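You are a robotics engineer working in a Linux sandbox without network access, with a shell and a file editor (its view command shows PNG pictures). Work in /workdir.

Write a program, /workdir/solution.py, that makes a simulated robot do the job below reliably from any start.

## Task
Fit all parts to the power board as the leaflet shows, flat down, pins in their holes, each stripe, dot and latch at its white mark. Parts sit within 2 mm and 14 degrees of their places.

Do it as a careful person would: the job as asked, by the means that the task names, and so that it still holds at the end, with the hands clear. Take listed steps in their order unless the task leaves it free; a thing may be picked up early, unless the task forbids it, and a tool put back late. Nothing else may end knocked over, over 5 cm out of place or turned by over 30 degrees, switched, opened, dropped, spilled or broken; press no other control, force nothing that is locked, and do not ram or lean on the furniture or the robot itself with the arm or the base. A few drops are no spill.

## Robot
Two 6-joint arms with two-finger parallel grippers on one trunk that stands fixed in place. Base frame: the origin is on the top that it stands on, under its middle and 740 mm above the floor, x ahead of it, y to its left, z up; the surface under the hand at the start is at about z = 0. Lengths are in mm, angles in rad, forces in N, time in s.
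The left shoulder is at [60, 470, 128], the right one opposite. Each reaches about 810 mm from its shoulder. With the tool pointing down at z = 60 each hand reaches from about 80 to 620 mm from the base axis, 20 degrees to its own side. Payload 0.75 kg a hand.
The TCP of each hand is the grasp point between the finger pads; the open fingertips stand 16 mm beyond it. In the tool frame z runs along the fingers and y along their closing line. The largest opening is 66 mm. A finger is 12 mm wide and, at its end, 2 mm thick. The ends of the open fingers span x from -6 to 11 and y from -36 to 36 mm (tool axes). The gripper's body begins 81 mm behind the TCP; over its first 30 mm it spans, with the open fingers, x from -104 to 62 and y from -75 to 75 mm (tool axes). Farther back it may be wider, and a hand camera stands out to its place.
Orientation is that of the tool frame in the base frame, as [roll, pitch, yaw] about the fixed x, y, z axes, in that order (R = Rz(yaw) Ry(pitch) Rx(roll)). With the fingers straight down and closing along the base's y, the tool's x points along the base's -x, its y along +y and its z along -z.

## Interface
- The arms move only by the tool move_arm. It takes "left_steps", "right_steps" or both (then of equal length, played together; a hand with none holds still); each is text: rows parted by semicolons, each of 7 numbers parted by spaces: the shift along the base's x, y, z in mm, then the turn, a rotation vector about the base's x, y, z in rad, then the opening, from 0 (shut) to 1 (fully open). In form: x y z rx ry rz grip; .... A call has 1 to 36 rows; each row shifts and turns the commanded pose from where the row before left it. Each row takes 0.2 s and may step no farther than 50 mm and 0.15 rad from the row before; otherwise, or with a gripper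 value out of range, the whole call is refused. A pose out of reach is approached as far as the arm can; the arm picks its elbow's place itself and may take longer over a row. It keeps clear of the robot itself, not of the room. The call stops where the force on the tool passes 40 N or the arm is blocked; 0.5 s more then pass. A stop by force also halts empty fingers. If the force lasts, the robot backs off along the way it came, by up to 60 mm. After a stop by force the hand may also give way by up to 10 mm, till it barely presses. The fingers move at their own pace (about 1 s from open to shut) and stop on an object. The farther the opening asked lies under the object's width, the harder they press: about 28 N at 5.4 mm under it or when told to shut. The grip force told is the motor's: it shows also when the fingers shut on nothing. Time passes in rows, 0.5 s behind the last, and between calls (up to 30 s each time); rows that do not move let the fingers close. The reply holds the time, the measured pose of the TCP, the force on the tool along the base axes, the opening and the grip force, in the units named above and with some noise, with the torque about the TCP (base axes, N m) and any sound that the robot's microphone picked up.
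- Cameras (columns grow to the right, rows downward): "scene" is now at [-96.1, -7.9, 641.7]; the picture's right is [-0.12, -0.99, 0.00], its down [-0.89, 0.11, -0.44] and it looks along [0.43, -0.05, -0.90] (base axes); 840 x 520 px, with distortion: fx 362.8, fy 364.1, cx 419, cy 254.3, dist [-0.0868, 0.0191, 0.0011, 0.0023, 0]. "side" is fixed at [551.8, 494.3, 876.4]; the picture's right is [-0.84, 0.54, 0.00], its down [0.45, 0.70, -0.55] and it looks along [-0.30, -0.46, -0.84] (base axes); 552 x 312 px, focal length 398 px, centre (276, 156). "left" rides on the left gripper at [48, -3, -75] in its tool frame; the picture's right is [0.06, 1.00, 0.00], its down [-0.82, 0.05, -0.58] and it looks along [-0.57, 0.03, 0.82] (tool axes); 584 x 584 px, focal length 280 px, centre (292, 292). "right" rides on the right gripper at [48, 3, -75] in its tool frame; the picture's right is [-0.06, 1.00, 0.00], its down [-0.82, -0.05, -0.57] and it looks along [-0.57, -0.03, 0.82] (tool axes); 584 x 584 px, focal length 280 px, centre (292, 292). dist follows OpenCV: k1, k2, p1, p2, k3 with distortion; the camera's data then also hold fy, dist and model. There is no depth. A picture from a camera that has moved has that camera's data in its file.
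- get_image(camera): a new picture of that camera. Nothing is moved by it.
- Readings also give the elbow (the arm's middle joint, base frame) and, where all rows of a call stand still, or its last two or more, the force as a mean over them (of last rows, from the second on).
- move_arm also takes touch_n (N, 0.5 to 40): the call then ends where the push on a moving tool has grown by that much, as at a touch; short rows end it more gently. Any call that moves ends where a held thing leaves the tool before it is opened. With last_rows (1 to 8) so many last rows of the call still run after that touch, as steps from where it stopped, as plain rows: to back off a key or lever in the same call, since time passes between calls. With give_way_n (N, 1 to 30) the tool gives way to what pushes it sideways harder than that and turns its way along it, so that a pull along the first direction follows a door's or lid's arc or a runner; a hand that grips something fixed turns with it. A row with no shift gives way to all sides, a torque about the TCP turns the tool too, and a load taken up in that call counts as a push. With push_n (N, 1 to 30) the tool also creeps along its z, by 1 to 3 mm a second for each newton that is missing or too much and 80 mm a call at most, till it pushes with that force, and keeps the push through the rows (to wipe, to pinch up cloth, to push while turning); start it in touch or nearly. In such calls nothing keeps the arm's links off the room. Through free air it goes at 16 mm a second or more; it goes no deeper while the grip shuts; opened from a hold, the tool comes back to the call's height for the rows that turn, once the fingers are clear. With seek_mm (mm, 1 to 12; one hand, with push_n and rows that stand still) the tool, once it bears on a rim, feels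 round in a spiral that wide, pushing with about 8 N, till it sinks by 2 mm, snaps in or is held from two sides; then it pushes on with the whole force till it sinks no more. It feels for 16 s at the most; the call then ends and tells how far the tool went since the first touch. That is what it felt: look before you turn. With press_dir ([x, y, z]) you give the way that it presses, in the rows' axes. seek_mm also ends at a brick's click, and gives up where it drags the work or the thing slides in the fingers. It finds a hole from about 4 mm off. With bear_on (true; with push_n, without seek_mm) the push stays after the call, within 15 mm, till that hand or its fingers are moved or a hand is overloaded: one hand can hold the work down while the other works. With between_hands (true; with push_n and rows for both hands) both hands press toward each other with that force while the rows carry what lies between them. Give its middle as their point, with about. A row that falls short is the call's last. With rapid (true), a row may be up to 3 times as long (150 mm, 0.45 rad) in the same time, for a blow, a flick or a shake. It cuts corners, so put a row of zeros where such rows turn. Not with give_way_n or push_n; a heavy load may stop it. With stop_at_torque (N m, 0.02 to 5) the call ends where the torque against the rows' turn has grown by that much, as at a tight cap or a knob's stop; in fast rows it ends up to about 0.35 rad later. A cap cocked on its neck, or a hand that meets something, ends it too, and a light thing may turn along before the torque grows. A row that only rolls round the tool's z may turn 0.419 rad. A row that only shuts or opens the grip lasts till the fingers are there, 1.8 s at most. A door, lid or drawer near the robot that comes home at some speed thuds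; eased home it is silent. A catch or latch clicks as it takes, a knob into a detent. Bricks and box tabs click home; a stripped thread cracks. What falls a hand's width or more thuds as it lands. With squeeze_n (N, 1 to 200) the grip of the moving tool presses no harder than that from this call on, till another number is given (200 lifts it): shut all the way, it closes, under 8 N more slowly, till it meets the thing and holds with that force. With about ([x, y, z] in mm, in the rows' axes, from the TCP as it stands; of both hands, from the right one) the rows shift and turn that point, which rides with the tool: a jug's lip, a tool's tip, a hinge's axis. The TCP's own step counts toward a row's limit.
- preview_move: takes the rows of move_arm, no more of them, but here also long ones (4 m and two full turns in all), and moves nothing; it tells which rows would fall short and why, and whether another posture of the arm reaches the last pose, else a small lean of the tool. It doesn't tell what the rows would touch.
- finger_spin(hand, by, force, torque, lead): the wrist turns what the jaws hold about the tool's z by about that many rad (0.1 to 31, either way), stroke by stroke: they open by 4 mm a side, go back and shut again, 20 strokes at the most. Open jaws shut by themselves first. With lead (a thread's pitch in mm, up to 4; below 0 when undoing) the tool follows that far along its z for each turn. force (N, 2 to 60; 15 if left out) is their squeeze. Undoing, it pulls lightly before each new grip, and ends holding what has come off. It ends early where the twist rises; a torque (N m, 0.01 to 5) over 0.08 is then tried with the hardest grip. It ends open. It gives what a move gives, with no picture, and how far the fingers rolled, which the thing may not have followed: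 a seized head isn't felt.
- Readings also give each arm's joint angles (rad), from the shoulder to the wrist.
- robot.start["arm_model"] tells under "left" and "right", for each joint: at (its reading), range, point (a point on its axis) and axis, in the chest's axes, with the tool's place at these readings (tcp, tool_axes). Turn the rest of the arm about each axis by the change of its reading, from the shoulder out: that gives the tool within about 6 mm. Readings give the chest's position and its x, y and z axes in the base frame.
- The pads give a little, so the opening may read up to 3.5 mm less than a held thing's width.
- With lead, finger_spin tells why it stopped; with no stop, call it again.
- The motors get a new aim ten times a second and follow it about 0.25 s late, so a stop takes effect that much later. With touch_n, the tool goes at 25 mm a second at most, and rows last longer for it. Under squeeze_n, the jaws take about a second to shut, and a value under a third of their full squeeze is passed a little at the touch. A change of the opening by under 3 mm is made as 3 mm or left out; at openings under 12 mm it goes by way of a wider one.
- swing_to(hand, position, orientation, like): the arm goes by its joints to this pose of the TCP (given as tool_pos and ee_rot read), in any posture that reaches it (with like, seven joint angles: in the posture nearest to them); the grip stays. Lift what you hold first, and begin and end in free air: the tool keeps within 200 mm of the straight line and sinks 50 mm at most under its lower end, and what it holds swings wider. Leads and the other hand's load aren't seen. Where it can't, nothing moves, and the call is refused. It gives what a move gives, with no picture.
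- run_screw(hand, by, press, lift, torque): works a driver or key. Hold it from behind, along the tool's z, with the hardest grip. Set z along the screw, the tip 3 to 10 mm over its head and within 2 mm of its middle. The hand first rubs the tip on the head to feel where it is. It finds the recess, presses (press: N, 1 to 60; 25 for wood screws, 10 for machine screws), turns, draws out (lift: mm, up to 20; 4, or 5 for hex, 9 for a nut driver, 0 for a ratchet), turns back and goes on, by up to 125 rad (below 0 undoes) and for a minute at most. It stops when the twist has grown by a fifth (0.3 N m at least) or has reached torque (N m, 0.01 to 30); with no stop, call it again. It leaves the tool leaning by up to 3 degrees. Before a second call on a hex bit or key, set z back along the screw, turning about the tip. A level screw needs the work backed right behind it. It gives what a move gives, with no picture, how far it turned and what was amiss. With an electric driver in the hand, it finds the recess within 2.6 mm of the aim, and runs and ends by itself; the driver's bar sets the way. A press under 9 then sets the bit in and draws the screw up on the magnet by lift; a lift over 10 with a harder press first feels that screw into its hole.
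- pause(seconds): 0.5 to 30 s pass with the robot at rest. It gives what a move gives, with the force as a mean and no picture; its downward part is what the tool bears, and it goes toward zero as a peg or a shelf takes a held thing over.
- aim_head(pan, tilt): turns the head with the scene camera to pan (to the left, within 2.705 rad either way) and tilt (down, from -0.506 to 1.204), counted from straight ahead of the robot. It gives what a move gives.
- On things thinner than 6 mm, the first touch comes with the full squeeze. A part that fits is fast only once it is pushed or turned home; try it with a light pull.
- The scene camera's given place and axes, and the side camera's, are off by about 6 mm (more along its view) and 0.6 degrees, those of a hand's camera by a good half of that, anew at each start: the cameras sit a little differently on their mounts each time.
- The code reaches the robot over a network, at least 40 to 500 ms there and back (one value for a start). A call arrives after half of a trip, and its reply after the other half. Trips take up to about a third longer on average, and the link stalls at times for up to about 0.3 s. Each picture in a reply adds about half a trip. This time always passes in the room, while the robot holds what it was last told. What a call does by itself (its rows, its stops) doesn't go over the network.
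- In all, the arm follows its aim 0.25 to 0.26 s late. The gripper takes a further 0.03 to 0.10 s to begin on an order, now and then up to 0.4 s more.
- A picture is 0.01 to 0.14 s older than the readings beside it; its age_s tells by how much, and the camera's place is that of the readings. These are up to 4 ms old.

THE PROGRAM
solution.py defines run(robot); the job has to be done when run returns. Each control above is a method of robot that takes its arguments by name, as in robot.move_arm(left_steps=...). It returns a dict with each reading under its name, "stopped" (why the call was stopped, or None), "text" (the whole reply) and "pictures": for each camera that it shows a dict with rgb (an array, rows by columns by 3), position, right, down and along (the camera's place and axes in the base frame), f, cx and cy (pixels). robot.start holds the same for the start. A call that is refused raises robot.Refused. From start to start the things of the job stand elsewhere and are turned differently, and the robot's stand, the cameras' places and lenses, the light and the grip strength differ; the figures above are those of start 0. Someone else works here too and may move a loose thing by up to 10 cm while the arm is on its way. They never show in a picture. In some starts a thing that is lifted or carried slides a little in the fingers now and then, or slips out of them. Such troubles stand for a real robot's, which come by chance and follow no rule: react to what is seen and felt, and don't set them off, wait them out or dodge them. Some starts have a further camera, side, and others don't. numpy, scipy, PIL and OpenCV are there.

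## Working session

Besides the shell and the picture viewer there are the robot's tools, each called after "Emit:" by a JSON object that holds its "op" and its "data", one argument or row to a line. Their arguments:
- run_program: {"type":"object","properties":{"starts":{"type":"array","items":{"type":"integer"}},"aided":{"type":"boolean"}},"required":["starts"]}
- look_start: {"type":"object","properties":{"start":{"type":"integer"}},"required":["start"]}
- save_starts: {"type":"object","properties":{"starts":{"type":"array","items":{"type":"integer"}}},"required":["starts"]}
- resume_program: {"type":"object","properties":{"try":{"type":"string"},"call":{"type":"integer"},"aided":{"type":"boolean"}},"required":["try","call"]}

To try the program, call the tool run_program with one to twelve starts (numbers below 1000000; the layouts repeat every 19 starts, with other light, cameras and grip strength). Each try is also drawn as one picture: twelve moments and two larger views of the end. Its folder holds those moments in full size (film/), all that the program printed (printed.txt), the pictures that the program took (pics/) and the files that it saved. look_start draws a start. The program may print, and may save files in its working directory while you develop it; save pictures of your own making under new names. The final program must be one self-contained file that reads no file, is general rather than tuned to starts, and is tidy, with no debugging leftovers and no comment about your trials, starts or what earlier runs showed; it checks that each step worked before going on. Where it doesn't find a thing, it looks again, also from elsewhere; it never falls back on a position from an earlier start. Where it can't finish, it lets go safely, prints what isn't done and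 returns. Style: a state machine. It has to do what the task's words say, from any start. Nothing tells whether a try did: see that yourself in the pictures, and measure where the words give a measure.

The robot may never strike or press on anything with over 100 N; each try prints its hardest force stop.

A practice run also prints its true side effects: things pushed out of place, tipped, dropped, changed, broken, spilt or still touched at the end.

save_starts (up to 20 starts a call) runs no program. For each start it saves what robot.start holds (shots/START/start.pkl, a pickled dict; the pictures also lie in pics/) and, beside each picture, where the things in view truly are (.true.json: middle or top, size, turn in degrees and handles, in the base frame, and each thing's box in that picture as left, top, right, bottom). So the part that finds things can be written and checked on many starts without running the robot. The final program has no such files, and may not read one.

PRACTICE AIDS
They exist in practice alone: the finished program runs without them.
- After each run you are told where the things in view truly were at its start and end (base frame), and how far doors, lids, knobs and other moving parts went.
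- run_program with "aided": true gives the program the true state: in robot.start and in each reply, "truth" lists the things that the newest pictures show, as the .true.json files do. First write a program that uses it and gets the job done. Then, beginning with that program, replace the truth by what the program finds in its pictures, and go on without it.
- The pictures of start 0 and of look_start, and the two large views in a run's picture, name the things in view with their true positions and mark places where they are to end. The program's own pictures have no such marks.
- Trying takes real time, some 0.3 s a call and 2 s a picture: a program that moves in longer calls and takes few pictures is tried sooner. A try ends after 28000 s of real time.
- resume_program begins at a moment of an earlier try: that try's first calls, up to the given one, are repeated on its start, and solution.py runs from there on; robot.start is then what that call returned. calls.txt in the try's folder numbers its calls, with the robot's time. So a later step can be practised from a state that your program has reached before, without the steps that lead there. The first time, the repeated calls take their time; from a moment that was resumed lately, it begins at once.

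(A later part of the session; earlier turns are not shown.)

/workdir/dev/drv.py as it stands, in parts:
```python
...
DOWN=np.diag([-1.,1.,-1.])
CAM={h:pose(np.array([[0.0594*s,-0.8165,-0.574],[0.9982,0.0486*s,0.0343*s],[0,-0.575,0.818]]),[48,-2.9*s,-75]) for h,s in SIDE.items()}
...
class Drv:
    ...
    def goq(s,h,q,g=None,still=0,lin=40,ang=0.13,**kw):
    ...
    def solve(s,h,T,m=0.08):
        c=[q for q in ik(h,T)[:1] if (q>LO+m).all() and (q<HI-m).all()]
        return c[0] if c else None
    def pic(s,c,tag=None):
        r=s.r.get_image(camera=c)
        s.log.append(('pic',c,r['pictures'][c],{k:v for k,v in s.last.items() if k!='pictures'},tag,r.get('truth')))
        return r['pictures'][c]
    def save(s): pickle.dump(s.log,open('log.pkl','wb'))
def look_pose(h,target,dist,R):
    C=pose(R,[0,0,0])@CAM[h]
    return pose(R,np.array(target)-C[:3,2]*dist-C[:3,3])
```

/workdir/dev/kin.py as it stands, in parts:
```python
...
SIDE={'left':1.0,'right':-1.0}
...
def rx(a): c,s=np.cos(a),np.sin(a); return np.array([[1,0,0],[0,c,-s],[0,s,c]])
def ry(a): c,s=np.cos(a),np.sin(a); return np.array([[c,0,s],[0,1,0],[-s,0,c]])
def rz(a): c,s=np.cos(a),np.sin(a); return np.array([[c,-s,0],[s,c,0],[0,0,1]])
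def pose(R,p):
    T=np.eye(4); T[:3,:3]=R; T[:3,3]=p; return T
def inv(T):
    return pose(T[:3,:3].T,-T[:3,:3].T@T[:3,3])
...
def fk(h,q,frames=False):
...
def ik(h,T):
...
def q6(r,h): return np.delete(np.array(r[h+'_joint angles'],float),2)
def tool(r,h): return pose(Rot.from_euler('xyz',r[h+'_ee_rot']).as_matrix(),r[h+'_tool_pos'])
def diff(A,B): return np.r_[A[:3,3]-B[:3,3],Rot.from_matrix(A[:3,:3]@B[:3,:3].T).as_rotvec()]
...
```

```bash
cd /workdir && cat runs/005_start0/out.txt | sed 's/  */ /g' | cut -c1-260
```

```text
swing 1.6 [ 0. 0.003 0.02 -0.006 0.002 -0.001] [] []
prev left hand would fall short: row 5 (row 5: the arm would meet the robot's body; short by 15.0 mm and 0.105 rad; no clear posture reaches the last pose from here; it does with the tool turned by [-0.227, 0.07, -0.105] rad about the base axes)
move 5 2.0 [-0.056 0.082 -0.088 0.101 0.03 -0.034]
pause [-0.054 0.082 -0.087 0.101 0.029 -0.034]
swing 1.4 [ 0.004 0.006 0.013 -0.005 -0.002 -0.001] [] []
prev left hand would fall short: row 5 (row 5: the arm would meet the robot's body; short by 15.0 mm and 0.105 rad; no clear posture reaches the last pose from here; it does with the tool turned by [-0.227, 0.07, -0.105] rad about the base axes)
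move 5 2.0 [-0.058 0.083 -0.088 0.101 0.03 -0.037]
pause [-0.058 0.083 -0.087 0.101 0.03 -0.037]
swing 1.5 [ 0.002 0.003 0.022 -0.005 -0.009 -0.001] [] []
prev left hand would fall short: row 7, 8 (row 7: the arm would meet the robot's body; short by 4.0 mm and 0.035 rad; no clear posture reaches the last pose from here; it does with the tool turned by [-0.227, 0.07, -0.105] rad about the base axes)
move 8 2.4 [-0.056 0.083 -0.09 0.1 0.029 -0.037]
pause [-0.054 0.082 -0.087 0.098 0.029 -0.037]
swing 3.7 [ 0.002 0.042 0.013 0.005 -0.005 0.001] [] []
prev left hand would fall short: row 3, 4 (row 3: the arm would meet the robot's body; short by 23.0 mm and 0.052 rad; no clear posture reaches the last pose from here; it does with the tool turned by [-0.192, 0.14, -0.105] rad about the base axes)
move 4 1.6 [-0.056 -0.171 0.263 0.037 -0.033 -0.126]
pause [-0.056 -0.169 0.258 0.037 -0.031 -0.126]
swing 1.4 [ 0.002 0.042 -0.006 -0.001 0.005 -0.001] [] []
prev left hand would fall short: row 3, 4 (row 3: the arm would meet the robot's body; short by 23.0 mm and 0.052 rad; no clear posture reaches the last pose from here; it does with the tool turned by [-0.192, 0.14, -0.105] rad about the base axes)
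move 4 1.5 [-0.056 -0.176 0.269 0.039 -0.034 -0.133]
pause [-0.056 -0.174 0.267 0.039 -0.033 -0.133]
swing 1.4 [ 0.002 0.043 -0.006 -0.002 0.005 -0.001] [] []
prev left hand would fall short: row 5, 6, 7 (row 5: the arm would meet the robot's body; short by 18.0 mm and 0.035 rad; no clear posture reaches the last pose from here; it does with the tool turned by [-0.192, 0.14, -0.105] rad about the base axes)
move 7 1.9 [-0.058 -0.166 0.251 0.039 -0.024 -0.133]
pause [-0.058 -0.166 0.249 0.039 -0.024 -0.133]
swing 2.6 [ 0.004 0.048 -0.008 -0.005 0.009 -0.004] [] []
swing 0.9 [ 0.004 0.046 -0.004 -0.003 0.009 -0.002] [] []
swing 0.9 [-0.004 0.036 -0.002 0. -0.001 -0.007] [] []
steps [ 1.052 0.488 1.336 -0. 1.317 0.552]
0 [ 2. 4. -4. 4. 4. 4.] [ 2.35 43.658 7.85 3. 3.899 1.35 ] [ 1.2 43.6 10. 5.3 3.2 1.5] [2.7, -5.2, -2.2]
1 [ 4. 8. -8. 8. 8. 8.] [ 2.35 43.658 7.85 7. 3.899 1.35 ] [ 2.3 44.2 7.6 6.2 4.5 2.4] [1.2, -0.6, -3.0]
2 [ 6. 12. -12. 12. 12. 12.] [ 6.35 43.658 3.85 7. 7.899 15.35 ] [ 6.8 43.9 3.6 5.9 7.1 16. ] [-2.1, 5.3, -4.2]
3 [ 8. 16. -16. 16. 16. 16.] [ 6.35 43.658 0.85 12. 10.899 15.35 ] [ 6. 43.4 0.9 11.1 10.6 15.9] [-3.2, 4.8, -3.9]
4 [ 10. 20. -20. 20. 20. 20.] [ 7.35 43.658 -1.15 16. 12.899 15.35 ] [ 7.6 43.4 -0.9 16.6 11.3 16.1] [-2.2, 3.5, -2.7]
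5 [ 12. 24. -24. 24. 24. 24.] [ 9.35 43.658 -10.15 23. 22.899 22.35 ] [ 8.7 43. -9.6 21.9 22.1 23.2] [-4.5, 7.6, -3.3]
6 [ 14. 28. -28. 28. 28. 28.] [ 13.35 43.658 -11.15 23. 22.899 26.35 ] [ 12.6 43.5 -12.4 22.1 24.2 27. ] [-3.4, 8.1, -2.7]
7 [ 16. 32. -32. 32. 32. 32.] [ 13.35 43.658 -13.15 28. 22.899 26.35 ] [ 13. 42.9 -11.2 27.9 21.3 27. ] [-4.7, 8.6, -1.8]
8 [ 18. 36. -36. 36. 36. 36.] [ 16.35 43.658 -20.15 31. 29.899 38.35 ] [ 17.8 43.3 -19.6 30.6 29.9 40.4] [-4.4, 8.6, -0.7]
9 [ 20. 40. -40. 40. 40. 40.] [ 16.35 45.658 -24.15 38. 35.899 38.35 ] [ 17.5 44. -21.5 38.7 31.9 38.4] [-5.9, 10.6, -1.7]
10 [ 22. 44. -44. 44. 44. 44.] [ 21.35 47.658 -25.15 40. 35.899 40.35 ] [ 20.5 46.9 -25.4 39.1 35. 40.3] [-2.6, 7.0, -0.1]
11 [ 24. 48. -48. 48. 48. 48.] [ 21.35 56.658 -37.15 44. 45.899 48.35 ] [ 21.3 54.9 -37.6 43.9 46.8 50.3] [-5.2, 11.3, -1.4]
12 [ 22. 44. -44. 44. 44. 44.] [ 21.35 56.658 -37.15 44. 47.899 43.35 ] [ 21.7 55.7 -39.2 43.4 48. 43.8] [-1.9, 2.6, 0.5]
13 [ 20. 40. -40. 40. 40. 40.] [ 21.35 56.658 -39.15 40. 45.899 41.35 ] [ 21.7 55.9 -38.1 41.1 43.3 44.2] [0.4, 0.1, 1.2]
14 [ 18. 36. -36. 36. 36. 36.] [ 21.35 56.658 -37.15 40. 42.899 40.35 ] [ 20.6 55.4 -37.6 40.2 42.7 39.4] [1.1, -3.5, 1.1]
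15 [ 16. 32. -32. 32. 32. 32.] [ 18.35 56.658 -37.15 37. 40.899 33.35 ] [ 18.7 56.5 -38.7 35.9 40.7 33.3] [2.2, -5.0, 1.7]
16 [ 14. 28. -28. 28. 28. 28.] [ 16.35 56.658 -30.15 26. 31.899 29.35 ] [ 16. 55.9 -30.2 26.9 32.7 31.5] [4.0, -7.7, 1.0]
17 [ 12. 24. -24. 24. 24. 24.] [ 13.35 56.658 -27.15 26. 28.899 26.35 ] [ 13.4 55.3 -26.5 25.6 27.9 28.1] [2.7, -4.3, 0.5]
18 [ 10. 20. -20. 20. 20. 20.] [ 13.35 56.658 -25.15 21. 26.899 20.35 ] [ 13. 54.7 -23.8 20.9 25.1 22.7] [5.3, -8.7, 0.1]
19 [ 8. 16. -16. 16. 16. 16.] [ 9.35 54.658 -24.15 21. 26.899 15.35 ] [ 8.8 55.4 -23.9 21.7 26.3 16.3] [4.3, -7.2, 0.4]
20 [ 6. 12. -12. 12. 12. 12.] [ 7.35 54.658 -10.15 16. 10.899 15.35 ] [ 8.6 54. -8.9 14.9 9.8 16.6] [5.2, -12.1, -0.5]
21 [ 4. 8. -8. 8. 8. 8.] [ 6.35 52.658 -8.15 9. 10.899 7.35 ] [ 6.4 50.9 -6.4 10.1 9.6 7.6] [7.2, -11.9, -0.9]
22 [ 2. 4. -4. 4. 4. 4.] [ 4.35 50.658 -6.15 9. 10.899 5.35 ] [ 4.1 50.6 -6.5 9.9 10.1 5.3] [5.0, -12.1, 0.1]
23 [ 0. -0. 0. 0. 0. 0.] [ 2.35 47.658 -3.15 3. 5.899 3.35 ] [ 2.2 46.6 -3. 4.2 5.7 3. ] [5.7, -12.3, -0.8]
24 [-2. -4. 4. -4. -4. -4.] [ 0.35 42.658 2.85 -2. 0.899 -5.65 ] [ 0.5 42.3 2.8 -1.4 0.2 -6.2] [4.8, -8.6, -1.2]
25 [-4. -8. 8. -8. -8. -8.] [-2.65 42.658 2.85 -2. 0.899 -8.65 ] [-1.9 40.4 5.3 -2.5 -2.2 -7.2] [3.0, -7.2, -1.5]
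26 [ -6. -12. 12. -12. -12. -12.] [ -4.65 33.658 9.85 -9. -6.101 -10.65 ] [ -4.8 33.3 9.2 -8.9 -7. -10.2] [5.8, -11.6, -0.1]
27 [ -8. -16. 16. -16. -16. -16.] [ -6.65 31.658 10.85 -12. -8.101 -10.65 ] [ -6.7 31.9 11.9 -12.3 -9.9 -10.2] [4.2, -9.8, -0.6]
28 [-10. -20. 20. -20. -20. -20.] [ -7.65 29.658 10.85 -17. -8.101 -19.65 ] [ -7.5 30.2 11.6 -18.3 -9.5 -17.4] [5.7, -10.8, -0.1]
29 [-12. -24. 24. -24. -24. -24.] [ -9.65 22.658 19.85 -17. -18.101 -20.65 ] [-11. 23.1 19.6 -16.7 -19.5 -21. ] [5.7, -12.0, -0.2]
30 [-14. -28. 28. -28. -28. -28.] [-11.65 19.658 23.85 -24. -20.101 -29.65 ] [-11.5 18.7 24.5 -25. -21.4 -28.2] [5.5, -10.8, 0.0]
31 [-16. -32. 32. -32. -32. -32.] [-13.65 14.658 24.85 -30. -20.101 -29.65 ] [-14. 15.2 25.9 -28.9 -21.8 -29.5] [6.0, -11.9, 0.6]
32 [-18. -36. 36. -36. -36. -36.] [-16.65 7.658 33.85 -31. -31.101 -40.65 ] [-16.6 7.5 33.5 -31.3 -30. -40.2] [6.5, -12.3, 0.0]
33 [-20. -40. 40. -40. -40. -40.] [-16.65 5.658 35.85 -38. -31.101 -38.65 ] [-17.4 6.5 35. -37.9 -31.6 -39. ] [4.4, -9.6, 0.0]
34 [-22. -44. 44. -44. -44. -44.] [-18.65 5.658 35.85 -38. -31.101 -40.65 ] [-18.9 4.9 36.3 -40.3 -31.2 -39.8] [5.4, -7.8, -0.9]
35 [-24. -48. 48. -48. -48. -48.] [-21.65 -5.342 49.85 -45. -48.101 -48.65 ] [-21.7 -5. 48.4 -44.7 -47.6 -47.7] [6.6, -11.6, 0.3]
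36 [-22. -44. 44. -44. -44. -44.] [-21.65 -6.342 49.85 -45. -48.101 -48.65 ] [-22.1 -7. 51.2 -44.8 -50.5 -47. ] [5.7, -8.2, -1.4]
37 [-20. -40. 40. -40. -40. -40.] [-21.65 -6.342 49.85 -40. -48.101 -43.65 ] [-21.8 -7.2 51.6 -40.6 -49.4 -42. ] [2.5, -3.0, -2.1]
38 [-18. -36. 36. -36. -36. -36.] [-20.65 -6.342 49.85 -38. -41.101 -41.65 ] [-21.3 -7.4 50.5 -38.4 -42.3 -42.4] [-1.5, 4.4, -4.4]
39 [-16. -32. 32. -32. -32. -32.] [-16.65 -6.342 44.85 -37. -32.101 -29.65 ] [-17.1 -7.4 44.3 -35.9 -33.4 -30.2] [-1.6, 2.6, -1.7]
40 [-14. -28. 28. -28. -28. -28.] [-16.65 -6.342 44.85 -33. -31.101 -31.65 ] [-15.6 -7.9 44.7 -33. -32.6 -29.7] [-3.0, 6.9, -4.0]
41 [-12. -24. 24. -24. -24. -24.] [-13.65 -6.342 38.85 -24. -27.101 -27.65 ] [-13.5 -7.2 39.1 -26.4 -26.7 -26.6] [-5.1, 8.0, -2.0]
42 [-10. -20. 20. -20. -20. -20.] [-13.65 -6.342 33.85 -19. -24.101 -24.65 ] [-13.4 -6.9 32.7 -19.5 -23. -22.6] [-4.9, 8.2, -2.9]
43 [ -8. -16. 16. -16. -16. -16.] [-11.65 -6.342 31.85 -17. -22.101 -19.65 ] [-11.6 -8.8 34.7 -17.7 -24.1 -20.3] [-3.1, 5.4, -1.5]
44 [ -6. -12. 12. -12. -12. -12.] [ -7.65 -6.342 31.85 -17. -22.101 -17.65 ] [ -8.6 -7.2 32.2 -17.7 -23.1 -17.3] [-3.5, 9.4, -2.3]
45 [-4. -8. 8. -8. -8. -8.] [ -7.65 -5.342 24.85 -9. -15.101 -10.65 ] [ -7. -5.4 25.2 -10.5 -16.1 -8.8] [-4.3, 9.6, -1.3]
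46 [-2. -4. 4. -4. -4. -4.] [-4.65 0.658 17.85 -5. -6.101 -8.65 ] [-4.9 -0.6 18. -5.7 -5.9 -8. ] [-5.6, 10.4, -2.0]
47 [ 0. -0. 0. 0. 0. 0.] [-2.65 1.658 16.85 -5. -6.101 -6.65 ] [-1.5 3.3 16.4 -6.3 -5.4 -4.5] [-4.2, 9.4, -1.3]
48 [ 2. 4. -4. 4. 4. 4.] [-0.65 5.658 14.85 3. -5.101 -1.65 ] [-1.7 5.1 15.7 2.7 -6. -0.1] [-4.8, 9.3, -1.4]
49 [ 4. 8. -8. 8. 8. 8.] [ 0.35 12.658 7.85 7. 5.899 0.35 ] [ 0.9 11.6 8.1 6.7 3.3 0.5] [-5.9, 11.1, -0.9]
50 [ 6. 12. -12. 12. 12. 12.] [ 4.35 21.658 -4.15 10. 14.899 10.35 ] [ 4.2 21.9 -4.9 10.2 14.7 10.9] [-4.0, 6.4, -0.6]
51 [ 8. 16. -16. 16. 16. 16.] [ 7.35 21.658 -6.15 10. 14.899 12.35 ] [ 7.9 22.4 -5.7 10.3 14.9 14.5] [-1.5, 3.3, 1.5]
pause 0.5 [293.8, 49.0, 80.9] [3.135, -0.032, 2.651] [1.059 0.511 1.33 0.01 1.332 0.565] [-1.2, 4.3, 0.2]
pause 0.5 [293.7, 48.8, 80.8] [3.135, -0.032, 2.649] [1.059 0.511 1.33 0.01 1.332 0.565] [-1.2, 3.3, 1.6]
pause 1 [293.7, 48.4, 80.7] [3.135, -0.032, 2.649] [1.059 0.511 1.33 0.01 1.332 0.565] [-0.9, 2.7, 0.4]
pause 2 [293.6, 48.2, 80.5] [3.135, -0.032, 2.649] [1.061 0.511 1.33 0.01 1.33 0.565] [-1.3, 3.3, 1.0]
pause 4 [293.3, 48.2, 80.3] [3.135, -0.032, 2.649] [1.061 0.513 1.328 0.012 1.33 0.565] [-1.1, 3.1, 0.9]
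pause 8 [293.3, 47.8, 79.5] [3.135, -0.032, 2.649] [1.061 0.515 1.328 0.012 1.33 0.565] [-1.4, 1.9, -0.1]
```

```bash
cd /workdir && cat > solution.py <<'E'
import sys; sys.path.insert(0,'/workdir/dev')
from drv import *
def run(robot):
    d=Drv(robot); f=open('out.txt','w')
    def P(*a): print(*a,file=f,flush=True)
    h='left'
    d.goq('right',np.array([0.1,-0.5,1.7,0,1.7,0]))
    q=d.solve(h,pose(rz(-0.5)@DOWN,[300,50,140])); d.goq(h,q)
    q=d.solve(h,pose(rz(-0.5)@DOWN,[300,50,90])); r=d.goq(h,q,lin=8)
    a=-q[0]; Rr=rz(a)
    c=np.zeros(3); T0=fk(h,q)
    for ax,s,n in ((0,.6,10),(0,-.6,16),(1,.6,10),(1,-.6,14),(2,-1,6)):
        for i in range(n):
            v=np.zeros(3); v[ax]=s; c+=v
            r=robot.move_arm(left_steps='%.3f %.3f %.3f 0 0 0 1'%tuple(Rr@v))
            e=diff(tool(r,h),T0)
            P(c.round(1),(Rr.T@e[:3]).round(1),(Rr.T@e[3:]*1000).round(),((q6(r,h)-ik(h,pose(T0[:3,:3],T0[:3,3]+Rr@c))[0])*1000).round())
    d.cmd[h]=ik(h,pose(T0[:3,:3],T0[:3,3]+Rr@c))[0]
    d.goq(h,d.solve(h,pose(rz(-0.5)@DOWN,[260,200,150])))
    rng=np.random.default_rng(0); out=[]; t0=time.time(); T0=fk(h,d.cmd[h])
    while len(out)<500:
        if len(out)<300: p=[rng.uniform(30,200),rng.uniform(-100,250),rng.uniform(10,150)]
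        else: p=[rng.uniform(100,520),rng.uniform(-100,450),rng.uniform(10,150)]
        R=rz(rng.uniform(-np.pi,np.pi))@ry(rng.uniform(-0.95,0.95))@DOWN
        q=d.solve(h,pose(R,p),0.03)
        if q is None: continue
        rows=d.rows(h,q,1,150,0.4)
        if len(rows)>36: continue
        try: t=robot.preview_move(left_steps='; '.join(rows))['text']
        except robot.Refused as ex: t='refused '+str(ex)
        out.append((d.cmd[h],q,len(rows),t))
    pickle.dump(out,open('prev.pkl','wb'))
    P('preview real',time.time()-t0, robot.pause(seconds=0.5)['time_s']-d.last['time_s'])
E
```

```text
(no output)
```

Emit:
{"op": "run_program", "data": {
  "starts": [0],
  "aided": true
}}

```text
start 0: the program ran to its end; ended at 181 s after 561 calls; force stops 0; side effects: none; picture: runs/006_start0/film.png
truly, at the start (base frame, mm): power board middle [310.0, 10.0, 19.0], turned -90.0 degrees; mains connector middle [134.0, 234.0, 5.0], turned -56.0 degrees; output connector middle [430.0, -327.0, 6.0], turned 178.0 degrees; backlight connector middle [94.0, -184.0, 5.0], turned -18.0 degrees; relay middle [70.0, 115.0, 10.0], turned -26.0 degrees; drum choke middle [164.0, -52.0, 14.0], turned -81.0 degrees; film capacitor middle [164.0, 124.0, 14.0], turned -134.0 degrees; film capacitor middle [314.0, 336.0, 9.0], turned -1.0 degrees; line choke middle [305.0, 245.0, 23.0], turned -90.0 degrees; small transformer middle [305.0, 191.0, 21.0], turned 90.0 degrees; large transformer middle [441.0, 122.0, 23.0], turned 29.0 degrees; small capacitor middle [173.0, -351.0, 7.0], turned 9.0 degrees; small capacitor middle [471.0, -191.0, 13.0], turned 84.0 degrees; small capacitor middle [447.0, -260.0, 15.0], turned 3.0 degrees; small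 capacitor middle [317.0, -327.0, 6.0], turned -163.0 degrees; heat sink middle [390.0, 301.0, 28.0], turned 0.0 degrees
truly, at the end (base frame, mm): power board middle [310.0, 10.0, 19.0], turned -90.0 degrees; mains connector middle [134.0, 234.0, 5.0], turned -56.0 degrees; output connector middle [430.0, -327.0, 6.0], turned 178.0 degrees; backlight connector middle [94.0, -184.0, 5.0], turned -18.0 degrees; relay middle [70.0, 115.0, 10.0], turned -26.0 degrees; drum choke middle [164.0, -52.0, 14.0], turned -81.0 degrees; film capacitor middle [164.0, 124.0, 14.0], turned -134.0 degrees; film capacitor middle [314.0, 336.0, 9.0], turned -1.0 degrees; line choke middle [305.0, 245.0, 23.0], turned -90.0 degrees; small transformer middle [305.0, 191.0, 21.0], turned 90.0 degrees; large transformer middle [441.0, 122.0, 23.0], turned 29.0 degrees; small capacitor middle [173.0, -351.0, 7.0], turned 9.0 degrees; small capacitor middle [471.0, -191.0, 13.0], turned 84.0 degrees; small capacitor middle [447.0, -260.0, 15.0], turned 3.0 degrees; small capacitor middle [317.0, -327.0, 6.0], turned -163.0 degrees; heat sink middle [390.0, 301.0, 28.0], turned 0.0 degrees
```

```bash
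cd /workdir && cat runs/006_start0/out.txt | sed 's/  */ /g' | cut -c1-260; python3 -c "
import pickle,re,collections
o=pickle.load(open('runs/006_start0/prev.pkl','rb'))
c=collections.Counter(re.sub(r'[-\d.,]+ ?','',t[3].split(';')[0])[:150] for t in o)
for k,v in c.items(): print(v,k)
"
```

```text
[0.6 0. 0. ] [-0.6 -0.1 6.2] [ -3. -12. -1.] [ -1. -17. 7. 3. -2. -4.]
[1.2 0. 0. ] [-0.5 -0.1 5.1] [ -4. -10. -1.] [ -1. -18. 13. 3. -4. -4.]
[1.8 0. 0. ] [-0.8 -0.2 4.3] [-3. -8. -1.] [ -1. -19. 16. 3. -5. -4.]
[2.4 0. 0. ] [-1. -0.1 3. ] [-4. -6. -1.] [ -1. -19. 20. 3. -7. -4.]
[3. 0. 0.] [-0.9 -0. 3. ] [-4. -6. -1.] [ -1. -21. 21. 5. -8. -4.]
[3.6 0. 0. ] [-0.7 0. 2.1] [-4. -5. -1.] [ -3. -19. 25. 5. -10. -4.]
[4.2 0. 0. ] [-0.5 0.2 1.8] [-4. -5. -1.] [ -3. -20. 27. 5. -11. -4.]
[4.8 0. 0. ] [-0.3 0.1 2. ] [-4. -5. 0.] [ -3. -22. 31. 5. -12. -4.]
[5.4 0. 0. ] [1.2 0.1 1.1] [-5. -5. 0.] [ -3. -18. 28. 5. -14. -4.]
[6. 0. 0.] [1.4 0.1 1.3] [-4. -7. 0.] [ -3. -20. 31. 5. -15. -4.]
[5.4 0. 0. ] [1.7 0.1 1.4] [-4. -7. 0.] [ -3. -18. 26. 5. -12. -4.]
[4.8 0. 0. ] [1.8 0.1 1.5] [-4. -7. 0.] [ -3. -16. 22. 5. -10. -4.]
[4.2 0. 0. ] [2. 0.1 1.6] [-4. -7. 0.] [ -3. -14. 18. 5. -9. -4.]
[3.6 0. 0. ] [1.9 0.2 1.4] [-4. -7. 0.] [ -3. -11. 15. 5. -8. -4.]
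[3. 0. 0.] [1.8 0.2 1.2] [-5. -5. 0.] [-3. -9. 11. 5. -6. -4.]
[2.4 0. 0. ] [1.7 0.2 1.1] [-5. -5. 0.] [-3. -7. 8. 5. -5. -4.]
[1.8 0. 0. ] [0.7 0.3 0.1] [-4. -2. 0.] [-3. -5. 7. 5. -3. -4.]
[1.2 0. 0. ] [ 0.5 0.3 -0.2] [-4. -0. 0.] [-3. -3. 6. 5. -4. -4.]
[0.6 0. 0. ] [-0.9 0. -2.2] [-4. 3. 1.] [-3. -0. 7. 5. -4. -4.]
[-0. 0. 0.] [-1. 0. -2.4] [-4. 3. 1.] [-3. 2. 6. 5. -3. -4.]
[-0.6 0. 0. ] [-1.3 0.2 -3. ] [-5. 5. 1.] [-3. 4. 4. 5. -2. -4.]
[-1.2 0. 0. ] [-2.6 0. -4.6] [-6. 8. 0.] [-3. 6. 6. 5. -2. -4.]
[-1.8 0. 0. ] [-3. 0.1 -4.9] [-4. 9. 0.] [-3. 7. 4. 5. -2. -4.]
[-2.4 0. 0. ] [-3.7 0.2 -6.1] [-5. 11. 0.] [-3. 9. 6. 5. -3. -4.]
[-3. 0. 0.] [-4.5 0.2 -6.9] [-4. 14. 0.] [-3. 11. 7. 5. -3. -4.]
[-3.6 0. 0. ] [-5.4 0.3 -8.1] [-5. 16. 0.] [-3. 13. 6. 5. -3. -4.]
[-3.6 0.6 0. ] [-5.7 0.3 -8.5] [-5. 16. 0.] [-1. 13. 8. 5. -5. -2.]
[-3.6 1.2 0. ] [-5.8 0.3 -8.6] [-5. 16. -1.] [-0. 13. 10. 5. -5. -3.]
[-3.6 1.8 0. ] [-5.9 0.7 -8.4] [-5. 16. -1.] [-1. 11. 10. 5. -5. -3.]
[-3.6 2.4 0. ] [-6. 1.4 -8.4] [-5. 16. -1.] [ 0. 11. 11. 5. -5. -2.]
[-3.6 3. 0. ] [-5.9 2.1 -8.4] [-5. 16. -1.] [-0. 11. 11. 5. -5. -2.]
[-3.6 3.6 0. ] [-6. 2.2 -8.4] [-5. 16. 0.] [ 1. 11. 11. 5. -5. -1.]
[-3.6 4.2 0. ] [-6.2 2.9 -8.2] [-5. 16. 0.] [ 1. 9. 11. 5. -5. -2.]
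[-3.6 4.8 0. ] [-6.3 3.6 -8.3] [-5. 16. 0.] [ 0. 9. 13. 5. -7. -3.]
[-3.6 5.4 0. ] [-6.3 3.6 -8.3] [-5. 16. 0.] [ 2. 9. 13. 5. -7. -1.]
[-3.6 6. 0. ] [-6.4 4.3 -8.1] [-5. 16. 0.] [ 1. 9. 13. 5. -7. -1.]
[-3.6 5.4 0. ] [-6.4 4.5 -8. ] [-5. 16. 0.] [-0. 9. 13. 5. -7. -2.]
[-3.6 4.8 0. ] [-6.5 4.5 -7.9] [-5. 16. 0.] [-2. 9. 13. 5. -7. -4.]
[-3.6 4.2 0. ] [-6.6 4.4 -7.9] [-5. 16. 0.] [-3. 7. 15. 5. -7. -5.]
[-3.6 3.6 0. ] [-6.6 4.4 -7.8] [-5. 16. 0.] [-4. 7. 15. 5. -7. -6.]
[-3.6 3. 0. ] [-6.6 4.4 -7.7] [-5. 16. 0.] [-5. 7. 15. 5. -7. -7.]
[-3.6 2.4 0. ] [-6.5 4.3 -7.6] [-5. 16. 0.] [-7. 7. 15. 5. -7. -9.]
[-3.6 1.8 0. ] [-6.9 3.7 -7.8] [-5. 16. 0.] [-6. 7. 15. 5. -7. -7.]
[-3.6 1.2 0. ] [-6.4 2.6 -7.6] [-4. 14. 0.] [-5. 7. 15. 5. -7. -6.]
[-3.6 0.6 0. ] [-6.4 2.4 -7.5] [-4. 14. 0.] [-6. 7. 15. 5. -7. -7.]
[-3.6 -0. 0. ] [-6.6 1.4 -7.1] [-4. 14. 0.] [-5. 6. 15. 5. -7. -7.]
[-3.6 -0.6 0. ] [-6.6 1.2 -7. ] [-6. 13. 0.] [-6. 6. 15. 5. -7. -8.]
[-3.6 -1.2 0. ] [-6.3 0.3 -7.2] [-6. 13. -1.] [-5. 6. 15. 5. -7. -8.]
[-3.6 -1.8 0. ] [-6.4 0.2 -7.1] [-6. 13. -1.] [-6. 6. 15. 5. -7. -9.]
[-3.6 -2.4 0. ] [-6.6 -1.2 -6.8] [-6. 13. -1.] [-5. 6. 15. 5. -7. -9.]
[-3.6 -2.4 -1. ] [-6.5 -1.3 -6.7] [-6. 13. -1.] [-5. 5. 13. 5. -4. -9.]
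[-3.6 -2.4 -2. ] [-6.4 -1.4 -6.7] [-5. 11. -1.] [-5. 4. 11. 5. -3. -9.]
[-3.6 -2.4 -3. ] [-5.7 -1.1 -6.8] [-5. 9. -1.] [-5. 3. 9. 5. -1. -9.]
[-3.6 -2.4 -4. ] [-5.5 -1.2 -6.9] [-5. 7. -1.] [-5. 2. 8. 5. -1. -9.]
[-3.6 -2.4 -5. ] [-5.2 -1.5 -7.5] [-5. 5. -1.] [-5. 1. 8. 5. -2. -7.]
[-3.6 -2.4 -6. ] [-4.9 -1.5 -7.7] [-6. 2. -1.] [-5. 0. 7. 5. -2. -7.]
preview real 212.07156777381897 119.9
216 left hand would fall short: row (row : the arm would meet the robot's body
284 every row is in reach
```

```bash
cd /workdir/dev && cat > ../tmp/keep.py <<'E'
from drv import *
import re,cv2
o=pickle.load(open('../runs/006_start0/prev.pkl','rb'))
h='left'
good=[];edge=[]
for q0,q,n,t in o:
    m=re.search(r'\(row (\d+): .*?short by ([\d.]+) mm and ([\d.]+) rad',t)
    if not m: good.append(q); continue
    k=int(m[1]); a=q0+(q-q0)*(k-1)/n; b=q0+(q-q0)*k/n
    D=diff(fk(h,b),fk(h,a)); L=np.linalg.norm(D[:3]); A=np.linalg.norm(D[3:])
    fr=1-(float(m[2])/L if L/100>A else float(m[3])/A)
    edge.append(a+(b-a)*fr)
pickle.dump((good,edge),open('../tmp/keep.pkl','wb'))
def feats(q):
    T,P,_=fk(h,q,True); Ti=inv(T)
    z=np.linspace(0,600,121); pole=np.c_[0*z,0*z,z,z*0+1]@Ti.T
    lo=np.array([-104,-75,-111]);hi=np.array([62,75,-81])
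    db=np.linalg.norm(np.maximum(np.maximum(lo-pole[:,:3],pole[:,:3]-hi),0),axis=1).min()
    fo=min(np.hypot(*(P[2]+(P[3]-P[2])*k)[:2]) for k in np.linspace(0,1,30))
    return [*T[:3,3],*P[3],*P[2],db,fo,np.hypot(*T[:2,3]),q[4]]
E=np.array([feats(q) for q in edge]); G=np.array([feats(q) for q in good])
np.set_printoptions(precision=1)
print(E[::7].round(1))
print('edge pct',np.percentile(E[:,9:],[0,10,50,90,100],axis=0)); print('good',np.percentile(G[:,9:],[0,2,10,50],axis=0))
E
PYTHONPATH=. python3 ../tmp/keep.py
```

```text
Traceback (most recent call last):
  File "/workdir/dev/../tmp/keep.py", line 2, in <module>
    import re,cv2
ModuleNotFoundError: No module named 'cv2'
```

```bash
cd /workdir/dev && echo $PYTHONPATH; PYTHONPATH=.:$PYTHONPATH python3 ../tmp/keep.py
```

```text
[[219.4  75.8  77.9 156.5  44.5 264.8  95.9 311.6 387.2  82.7 162.7 232.2   1.3]
 [ 88.6  62.1 128.3 122.5 188.9 278.8  66.6 440.5 432.4  55.9 225.1 108.2   0.5]
 [193.  108.3 143.7 148.1  81.3 336.4  84.  364.  413.9  69.1 169.  221.3   1.4]
 [145.5 211.9  81.2 137.2 130.7 263.4  80.4 380.4 419.7 108.6 189.5 257.    1.4]
 [178.1 195.5 108.7 121.2 193.9 300.1  63.  456.3 433.5 136.8 228.7 264.5   1.1]
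 [229.1  85.9 135.  167.7  28.7 316.2  98.6 311.9 387.  138.1 169.8 244.7   1.6]
 [170.8 162.8 139.7 122.8 192.2 331.3  60.6 467.1 433.8 154.5 228.1 236.    1. ]
 [174.1  21.8 136.  166.1   1.2 334.4 100.4 291.4 373.   92.2 162.4 175.4   1.5]
 [136.6  37.5 102.6 160.1  61.3 299.5  92.9 335.6 400.8  90.8 171.4 141.7   1.1]
 [158.9  71.2  84.6 160.   28.9 279.8  97.6 303.9 382.1  90.7 162.4 174.1   1.4]
 [163.3 155.5  83.1 143.1 103.  274.7  84.3 362.5 413.3  86.6 176.3 225.5   1.3]
 [255.6  23.4 134.2 168.5  15.5 313.8 100.5 300.3 379.2 139.8 167.6 256.7   1.3]
 [ 89.2 209.9  53.4 119.2 223.8 250.3  63.6 454.8 433.5 141.7 253.6 228.1   0.9]
 [164.4 -28.8 146.  159.5  33.8 335.5  94.  320.9 392.9  81.9 163.  166.9   1.1]
 [ 99.2 136.1 123.5 154.9  61.9 300.3  90.9 336.9 401.6  86.  166.8 168.4   1.7]
 [220.3 100.3 114.1 169.4  24.3 291.7 101.1 302.6 380.6 138.  170.3 242.    1.6]
 [212.9 138.9 129.1 154.   85.1 312.2  86.9 359.9 412.1 130.8 175.9 254.2   1.4]
 [172.1 137.2 137.7 142.5 129.9 335.1  75.2 407.4 427.  108.5 192.8 220.1   1.3]
 [168.1 -17.9  84.6 175.  -25.2 284.1 108.6 260.8 345.7  64.9 164.8 169.    1.4]
 [ 81.8 -15.2 134.2 147.2 109.7 275.6  84.8 367.7 415.2  57.4 183.6  83.2   0.6]
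 [152.9  70.6 125.  157.2  64.1 324.6  89.9 345.  405.5  90.4 169.8 168.4   1.3]
 [212.1 -47.  148.2 179.5 -52.9 345.1 112.9 238.6 320.9  90.9 163.3 217.3   1.6]
 [223.6  90.   91.  161.   31.9 271.6  98.3 303.8 381.9 115.6 164.1 241.    1.4]
 [194.3 139.  124.6 135.9 126.4 315.2  75.7 398.9 425.1  85.5 185.6 238.9   1.2]
 [137.8 173.3  27.1 117.9 210.9 222.2  70.7 422.2 429.9 127.5 241.6 221.4   0.6]
 [122.4 192.8  77.  133.1 146.6 271.   76.3 397.8 424.8 111.2 198.  228.4   1.3]
 [139.5  79.6  65.6 157.1  71.2 264.3  93.7 331.8 398.8  71.5 172.5 160.7   1.2]
 [183.1 142.   93.4 144.1  95.6 283.7  84.7 360.1 412.3  83.  173.  231.7   1.3]
 [218.4  91.8 133.9 165.6   9.8 308.2 100.2 294.7 375.4 117.  163.6 236.9   1.7]
 [161.6 380.4  85.9 212.5 304.9 263.6  44.5 486.8 433.  302.  371.7 413.3   1.4]
 [252.7  49.4 125.9 171.5   9.7 303.9 102.8 293.2 373.9 153.  169.  257.5   1.5]]
edge pct [[ 22.1 162.1  60.6   0.4]
 [ 60.2 163.5 154.2   0.9]
 [103.  173.3 215.6   1.3]
 [154.1 230.1 272.7   1.6]
 [361.5 472.9 449.3   2. ]]
good [[ 29.4 166.4  55.1   0.2]
 [ 59.6 171.1 108.6   0.3]
 [ 90.7 204.6 155.9   0.7]
 [197.8 302.5 275.9   1.2]]
```

```bash
cd /workdir/dev && cat > ../tmp/keep2.py <<'E'
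from drv import *
good,edge=pickle.load(open('../tmp/keep.pkl','rb')); G=np.array(good);E=np.array(edge); h='left'
for a in np.arange(-0.6,1.1,0.15):
    m=(E[:,1]>a)&(E[:,1]<a+.15)&(E[:,0]>1.28); g=(G[:,1]>a)&(G[:,1]<a+.15)
    print(round(a,2),np.percentile(E[m,0],[0,50,100]) if m.any() else None,G[g,0].max() if g.any() else None)
def db(q):
    T=fk(h,q);Ti=inv(T)
    z=np.linspace(0,600,121); pole=np.c_[0*z,0*z,z,z*0+1]@Ti.T
    lo=np.array([-104,-75,-111]);hi=np.array([62,75,-81])
    return np.linalg.norm(np.maximum(np.maximum(lo-pole[:,:3],pole[:,:3]-hi),0),axis=1).min()
for q in E[E[:,0]<1.32]: print(q.round(2),fk(h,q)[:3,3].round(),db(q).round())
print('good near')
for q in sorted(G,key=db)[:6]: print(q.round(2),fk(h,q)[:3,3].round(),db(q).round())
for q in sorted(G,key=lambda q:np.hypot(*(fk(h,q)[:2,3]-[60,470])))[:6]: print(q.round(2),fk(h,q)[:3,3].round())
print(G.min(0),G.max(0))
E
PYTHONPATH=.:$PYTHONPATH python3 ../tmp/keep2.py
```

```text
-0.6 None 1.298506901346773
-0.45 [1.349 1.349 1.349] 1.3205663101953515
-0.3 [1.329 1.344 1.356] 1.3047183180928883
-0.15 [1.328 1.35  1.354] 1.323125794359621
0.0 [1.327 1.343 1.354] 1.335539186782588
0.15 [1.326 1.341 1.353] 1.3107764125153294
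0.3 [1.321 1.343 1.349] 1.3533006472406124
0.45 [1.33  1.343 1.349] 1.2890204154377405
0.6 [1.329 1.344 1.346] 1.3336046881377834
0.75 [1.337 1.342 1.347] 1.2669922647321619
0.9 [1.338 1.338 1.338] 1.274282059074259
1.05 None None
[ 0.54 -0.73  2.62  0.01  1.32  0.23] [158. 408.  97.] 362.0
[ 0.19 -0.65  2.57  0.15  1.47 -2.11] [152. 423. 108.] 346.0
[ 0.82 -0.27  2.44 -0.07  1.44  2.37] [162. 380.  86.] 302.0
[ 1.05 -0.23  2.58 -0.35  1.04  2.14] [191. 360.  37.] 303.0
[ 0.61 -0.45  2.61  0.03  0.98  1.05] [197. 368.  56.] 326.0
[-0.19 -0.54  2.9   0.91  1.22 -2.24] [162. 339.  74.] 345.0
[ 0.5  -0.28  2.51  0.14  1.19 -2.37] [185. 373.  58.] 300.0
good near
[ 1.34  0.44  1.65  1.04  0.74 -1.58] [ 71. -79.  94.] 29.0
[ 1.3   0.41  1.87  0.7   1.3  -2.34] [ 33. 103.  37.] 32.0
[ 1.35  0.34  1.85  0.05  0.91 -0.87] [141.  71.  15.] 40.0
[ 1.27  0.55  1.41  0.95  1.04 -1.64] [ 84. -90. 108.] 48.0
[ 1.33  0.73  0.88  0.34  1.83 -2.25] [112. -19. 122.] 49.0
[ 1.23  0.61  1.19  0.93  1.32 -1.67] [ 90. -86. 148.] 58.0
[ 0.56 -0.94  2.69 -0.    1.39 -0.26] [134. 424.  99.]
[ 0.6  -1.    2.62 -0.03  1.4   0.25] [148. 417. 128.]
[ 0.72 -0.49  2.46  0.2   1.52 -2.65] [124. 361. 119.]
[ 0.98 -0.58  2.51 -0.12  1.39  2.59] [153. 373. 111.]
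[-0.13 -0.23  2.34  0.42  1.69  0.52] [202. 408. 137.]
[-0.61 -0.21  2.52  0.6   1.56  0.56] [212. 439. 109.]
[-0.608 -1.005  0.433 -2.716  0.18  -2.991] [1.353 1.041 2.887 2.635 2.071 3.017]
```

View /workdir/tmp/a.png

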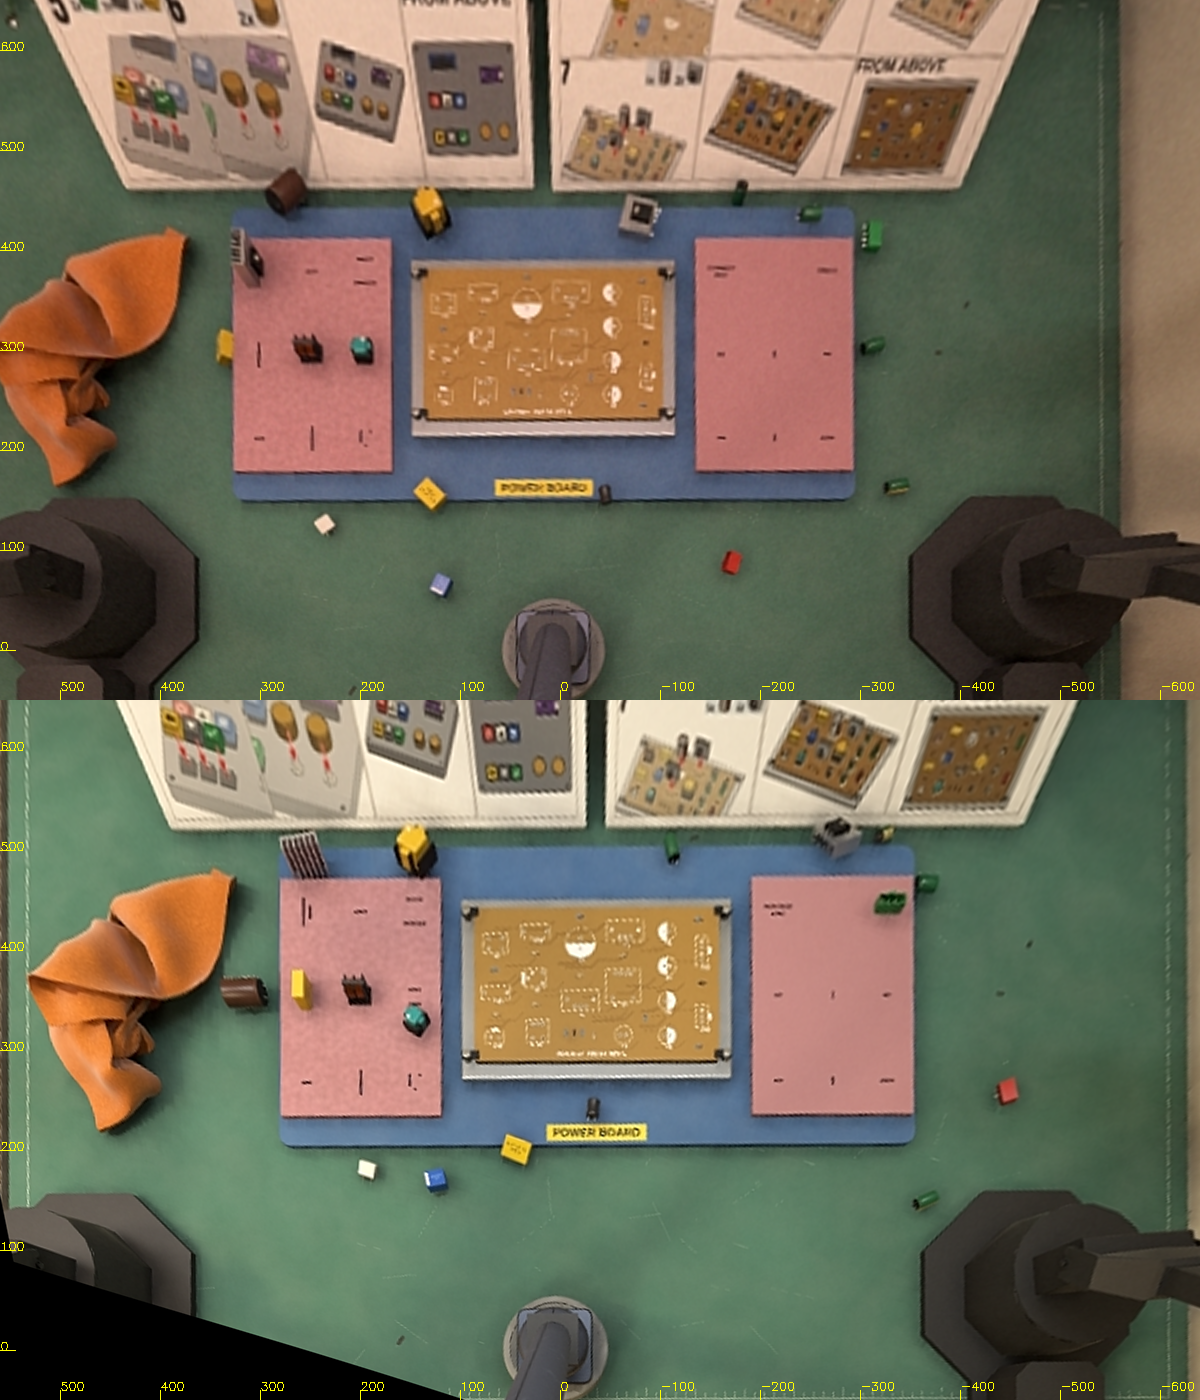

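```bash
cd /workdir
cat > solution.py <<'E'
import sys; sys.path.insert(0,'/workdir/dev')
from drv import *
BOX=np.array([[x,y,z,1] for x in(-104,62) for y in(-75,75) for z in(-81,-111)]+[[0,y,16,1] for y in(-36,36)],float)
def run(robot):
    d=Drv(robot); f=open('out.txt','w')
    def P(*a): print(*a,file=f,flush=True)
    tr=robot.start['truth']
    b=[t for t in tr if t['name']=='power board'][0]
    c=np.array(b['centre']); c[2]=24
    mx=310 if c[0]<340 else 360
    extra={(310,-90):[('heat sink 2',[455,-85,18]),('bulk',[468,275,14])],(265,-22):[('heat sink 2',[455,-130,18]),('bulk',[300,365,12])],(253,-159):[('heat sink 2',[390,-171,28]),('bulk',[345,205,30])],(360,-90):[('heat sink 2',[500,-270,20]),('bulk',[355,325,12])]}[int(c[0]),int(b['yaw'])]
    parts=[(t['name'],t['centre']) for t in tr if t is not b]+extra
    rng=np.random.default_rng(1)
    park={h:np.array([0.1,-0.5,1.7,0,1.7,0]) for h in SIDE}
    def ok(h,q):
        if q is None or q[0]>1.3 or abs(q[3])>1.5 or q[4]<0.3: return False
        p=(BOX@fk(h,q).T)
        if p[:,2].min()<52 or (p[:,0]-0.577*p[:,2]).max()>mx+168-18: return False
        if np.hypot(*fk(h,q)[:2,3])<110 or np.hypot(p[:,0],p[:,1]).min()<85 or np.hypot(*(fk(h,q)[:2,3]-[60,470*SIDE[h]]))<185: return False
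        return True
    def go(h,q,g=None):
        if not all(ok(h,d.cmd[h]+(q-d.cmd[h])*k) for k in np.linspace(0.1,1,10)):
            for a in (d.cmd[h].copy(),q.copy()):
                T=fk(h,a); T[2,3]+=70; T[0,3]-=15; v=d.solve(h,T)
                if v is not None: d.goq(h,v)
        return d.goq(h,q,g)
    for h in SIDE: d.goq(h,park[h])
    d.pic('scene')
    for h in SIDE:
        n=0
        while n<10:
            yaw=(n/9-.5)*4-SIDE[h]*0.9; R=rz(yaw)@ry(rng.uniform(-0.7,0.7))@rx(rng.uniform(-.3,.3))@DOWN
            T=look_pose(h,c+[rng.uniform(-70,50),rng.uniform(-100,100),0],rng.uniform(150,240),R)
            q=d.solve(h,T)
            if not ok(h,q): continue
            go(h,q); n+=1; d.pic(h,'calib')
        if c[0]==310:
            go(h,d.solve(h,pose(ry(-0.6)@DOWN,[440,SIDE[h]*150,130])))
            for g in (1,.8,.6,.4,.2,0,1):
                d.goq(h,d.cmd[h],g,still=6); d.pic(h,'fingers')
        for name,p in parts:
            if (p[1]>0)!=(h=='left'): continue
            for k in range(4):
                best=None
                for _ in range(300):
                    az=k*np.pi/2+rng.uniform(-.6,.6); R=rz(az)@ry(rng.uniform(-0.6,0.3))@DOWN
                    dist=rng.uniform(105,190); T=look_pose(h,p,dist,R); T[:3,3]+=(T@CAM[h])[:3,1]*rng.uniform(-5,35)
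                    q=d.solve(h,T)
                    if ok(h,q) and (best is None or dist<best[0]): best=(dist,q)
                if best is None: continue
                go(h,best[1]); d.pic(h,(name,p))
        go(h,d.solve(h,pose(rz(-SIDE[h]*0.9)@DOWN,[300,SIDE[h]*200,200])))
        d.goq(h,park[h])
    if c[0]==310:
        d.goq('right',d.solve('right',pose(rz(1.57)@ry(-0.95)@DOWN,[280,-170,180])))
        for yaw in (-1.57-1.2,-1.57,-0.8,0,0.8,1.57):
            d.goq('left',d.solve('left',pose(rz(yaw)@DOWN,[280,40,130])),g=0.4 if yaw==0 else 1,still=4); d.pic('right','gripper')
    d.save()
E
```

```text
(no output)
```

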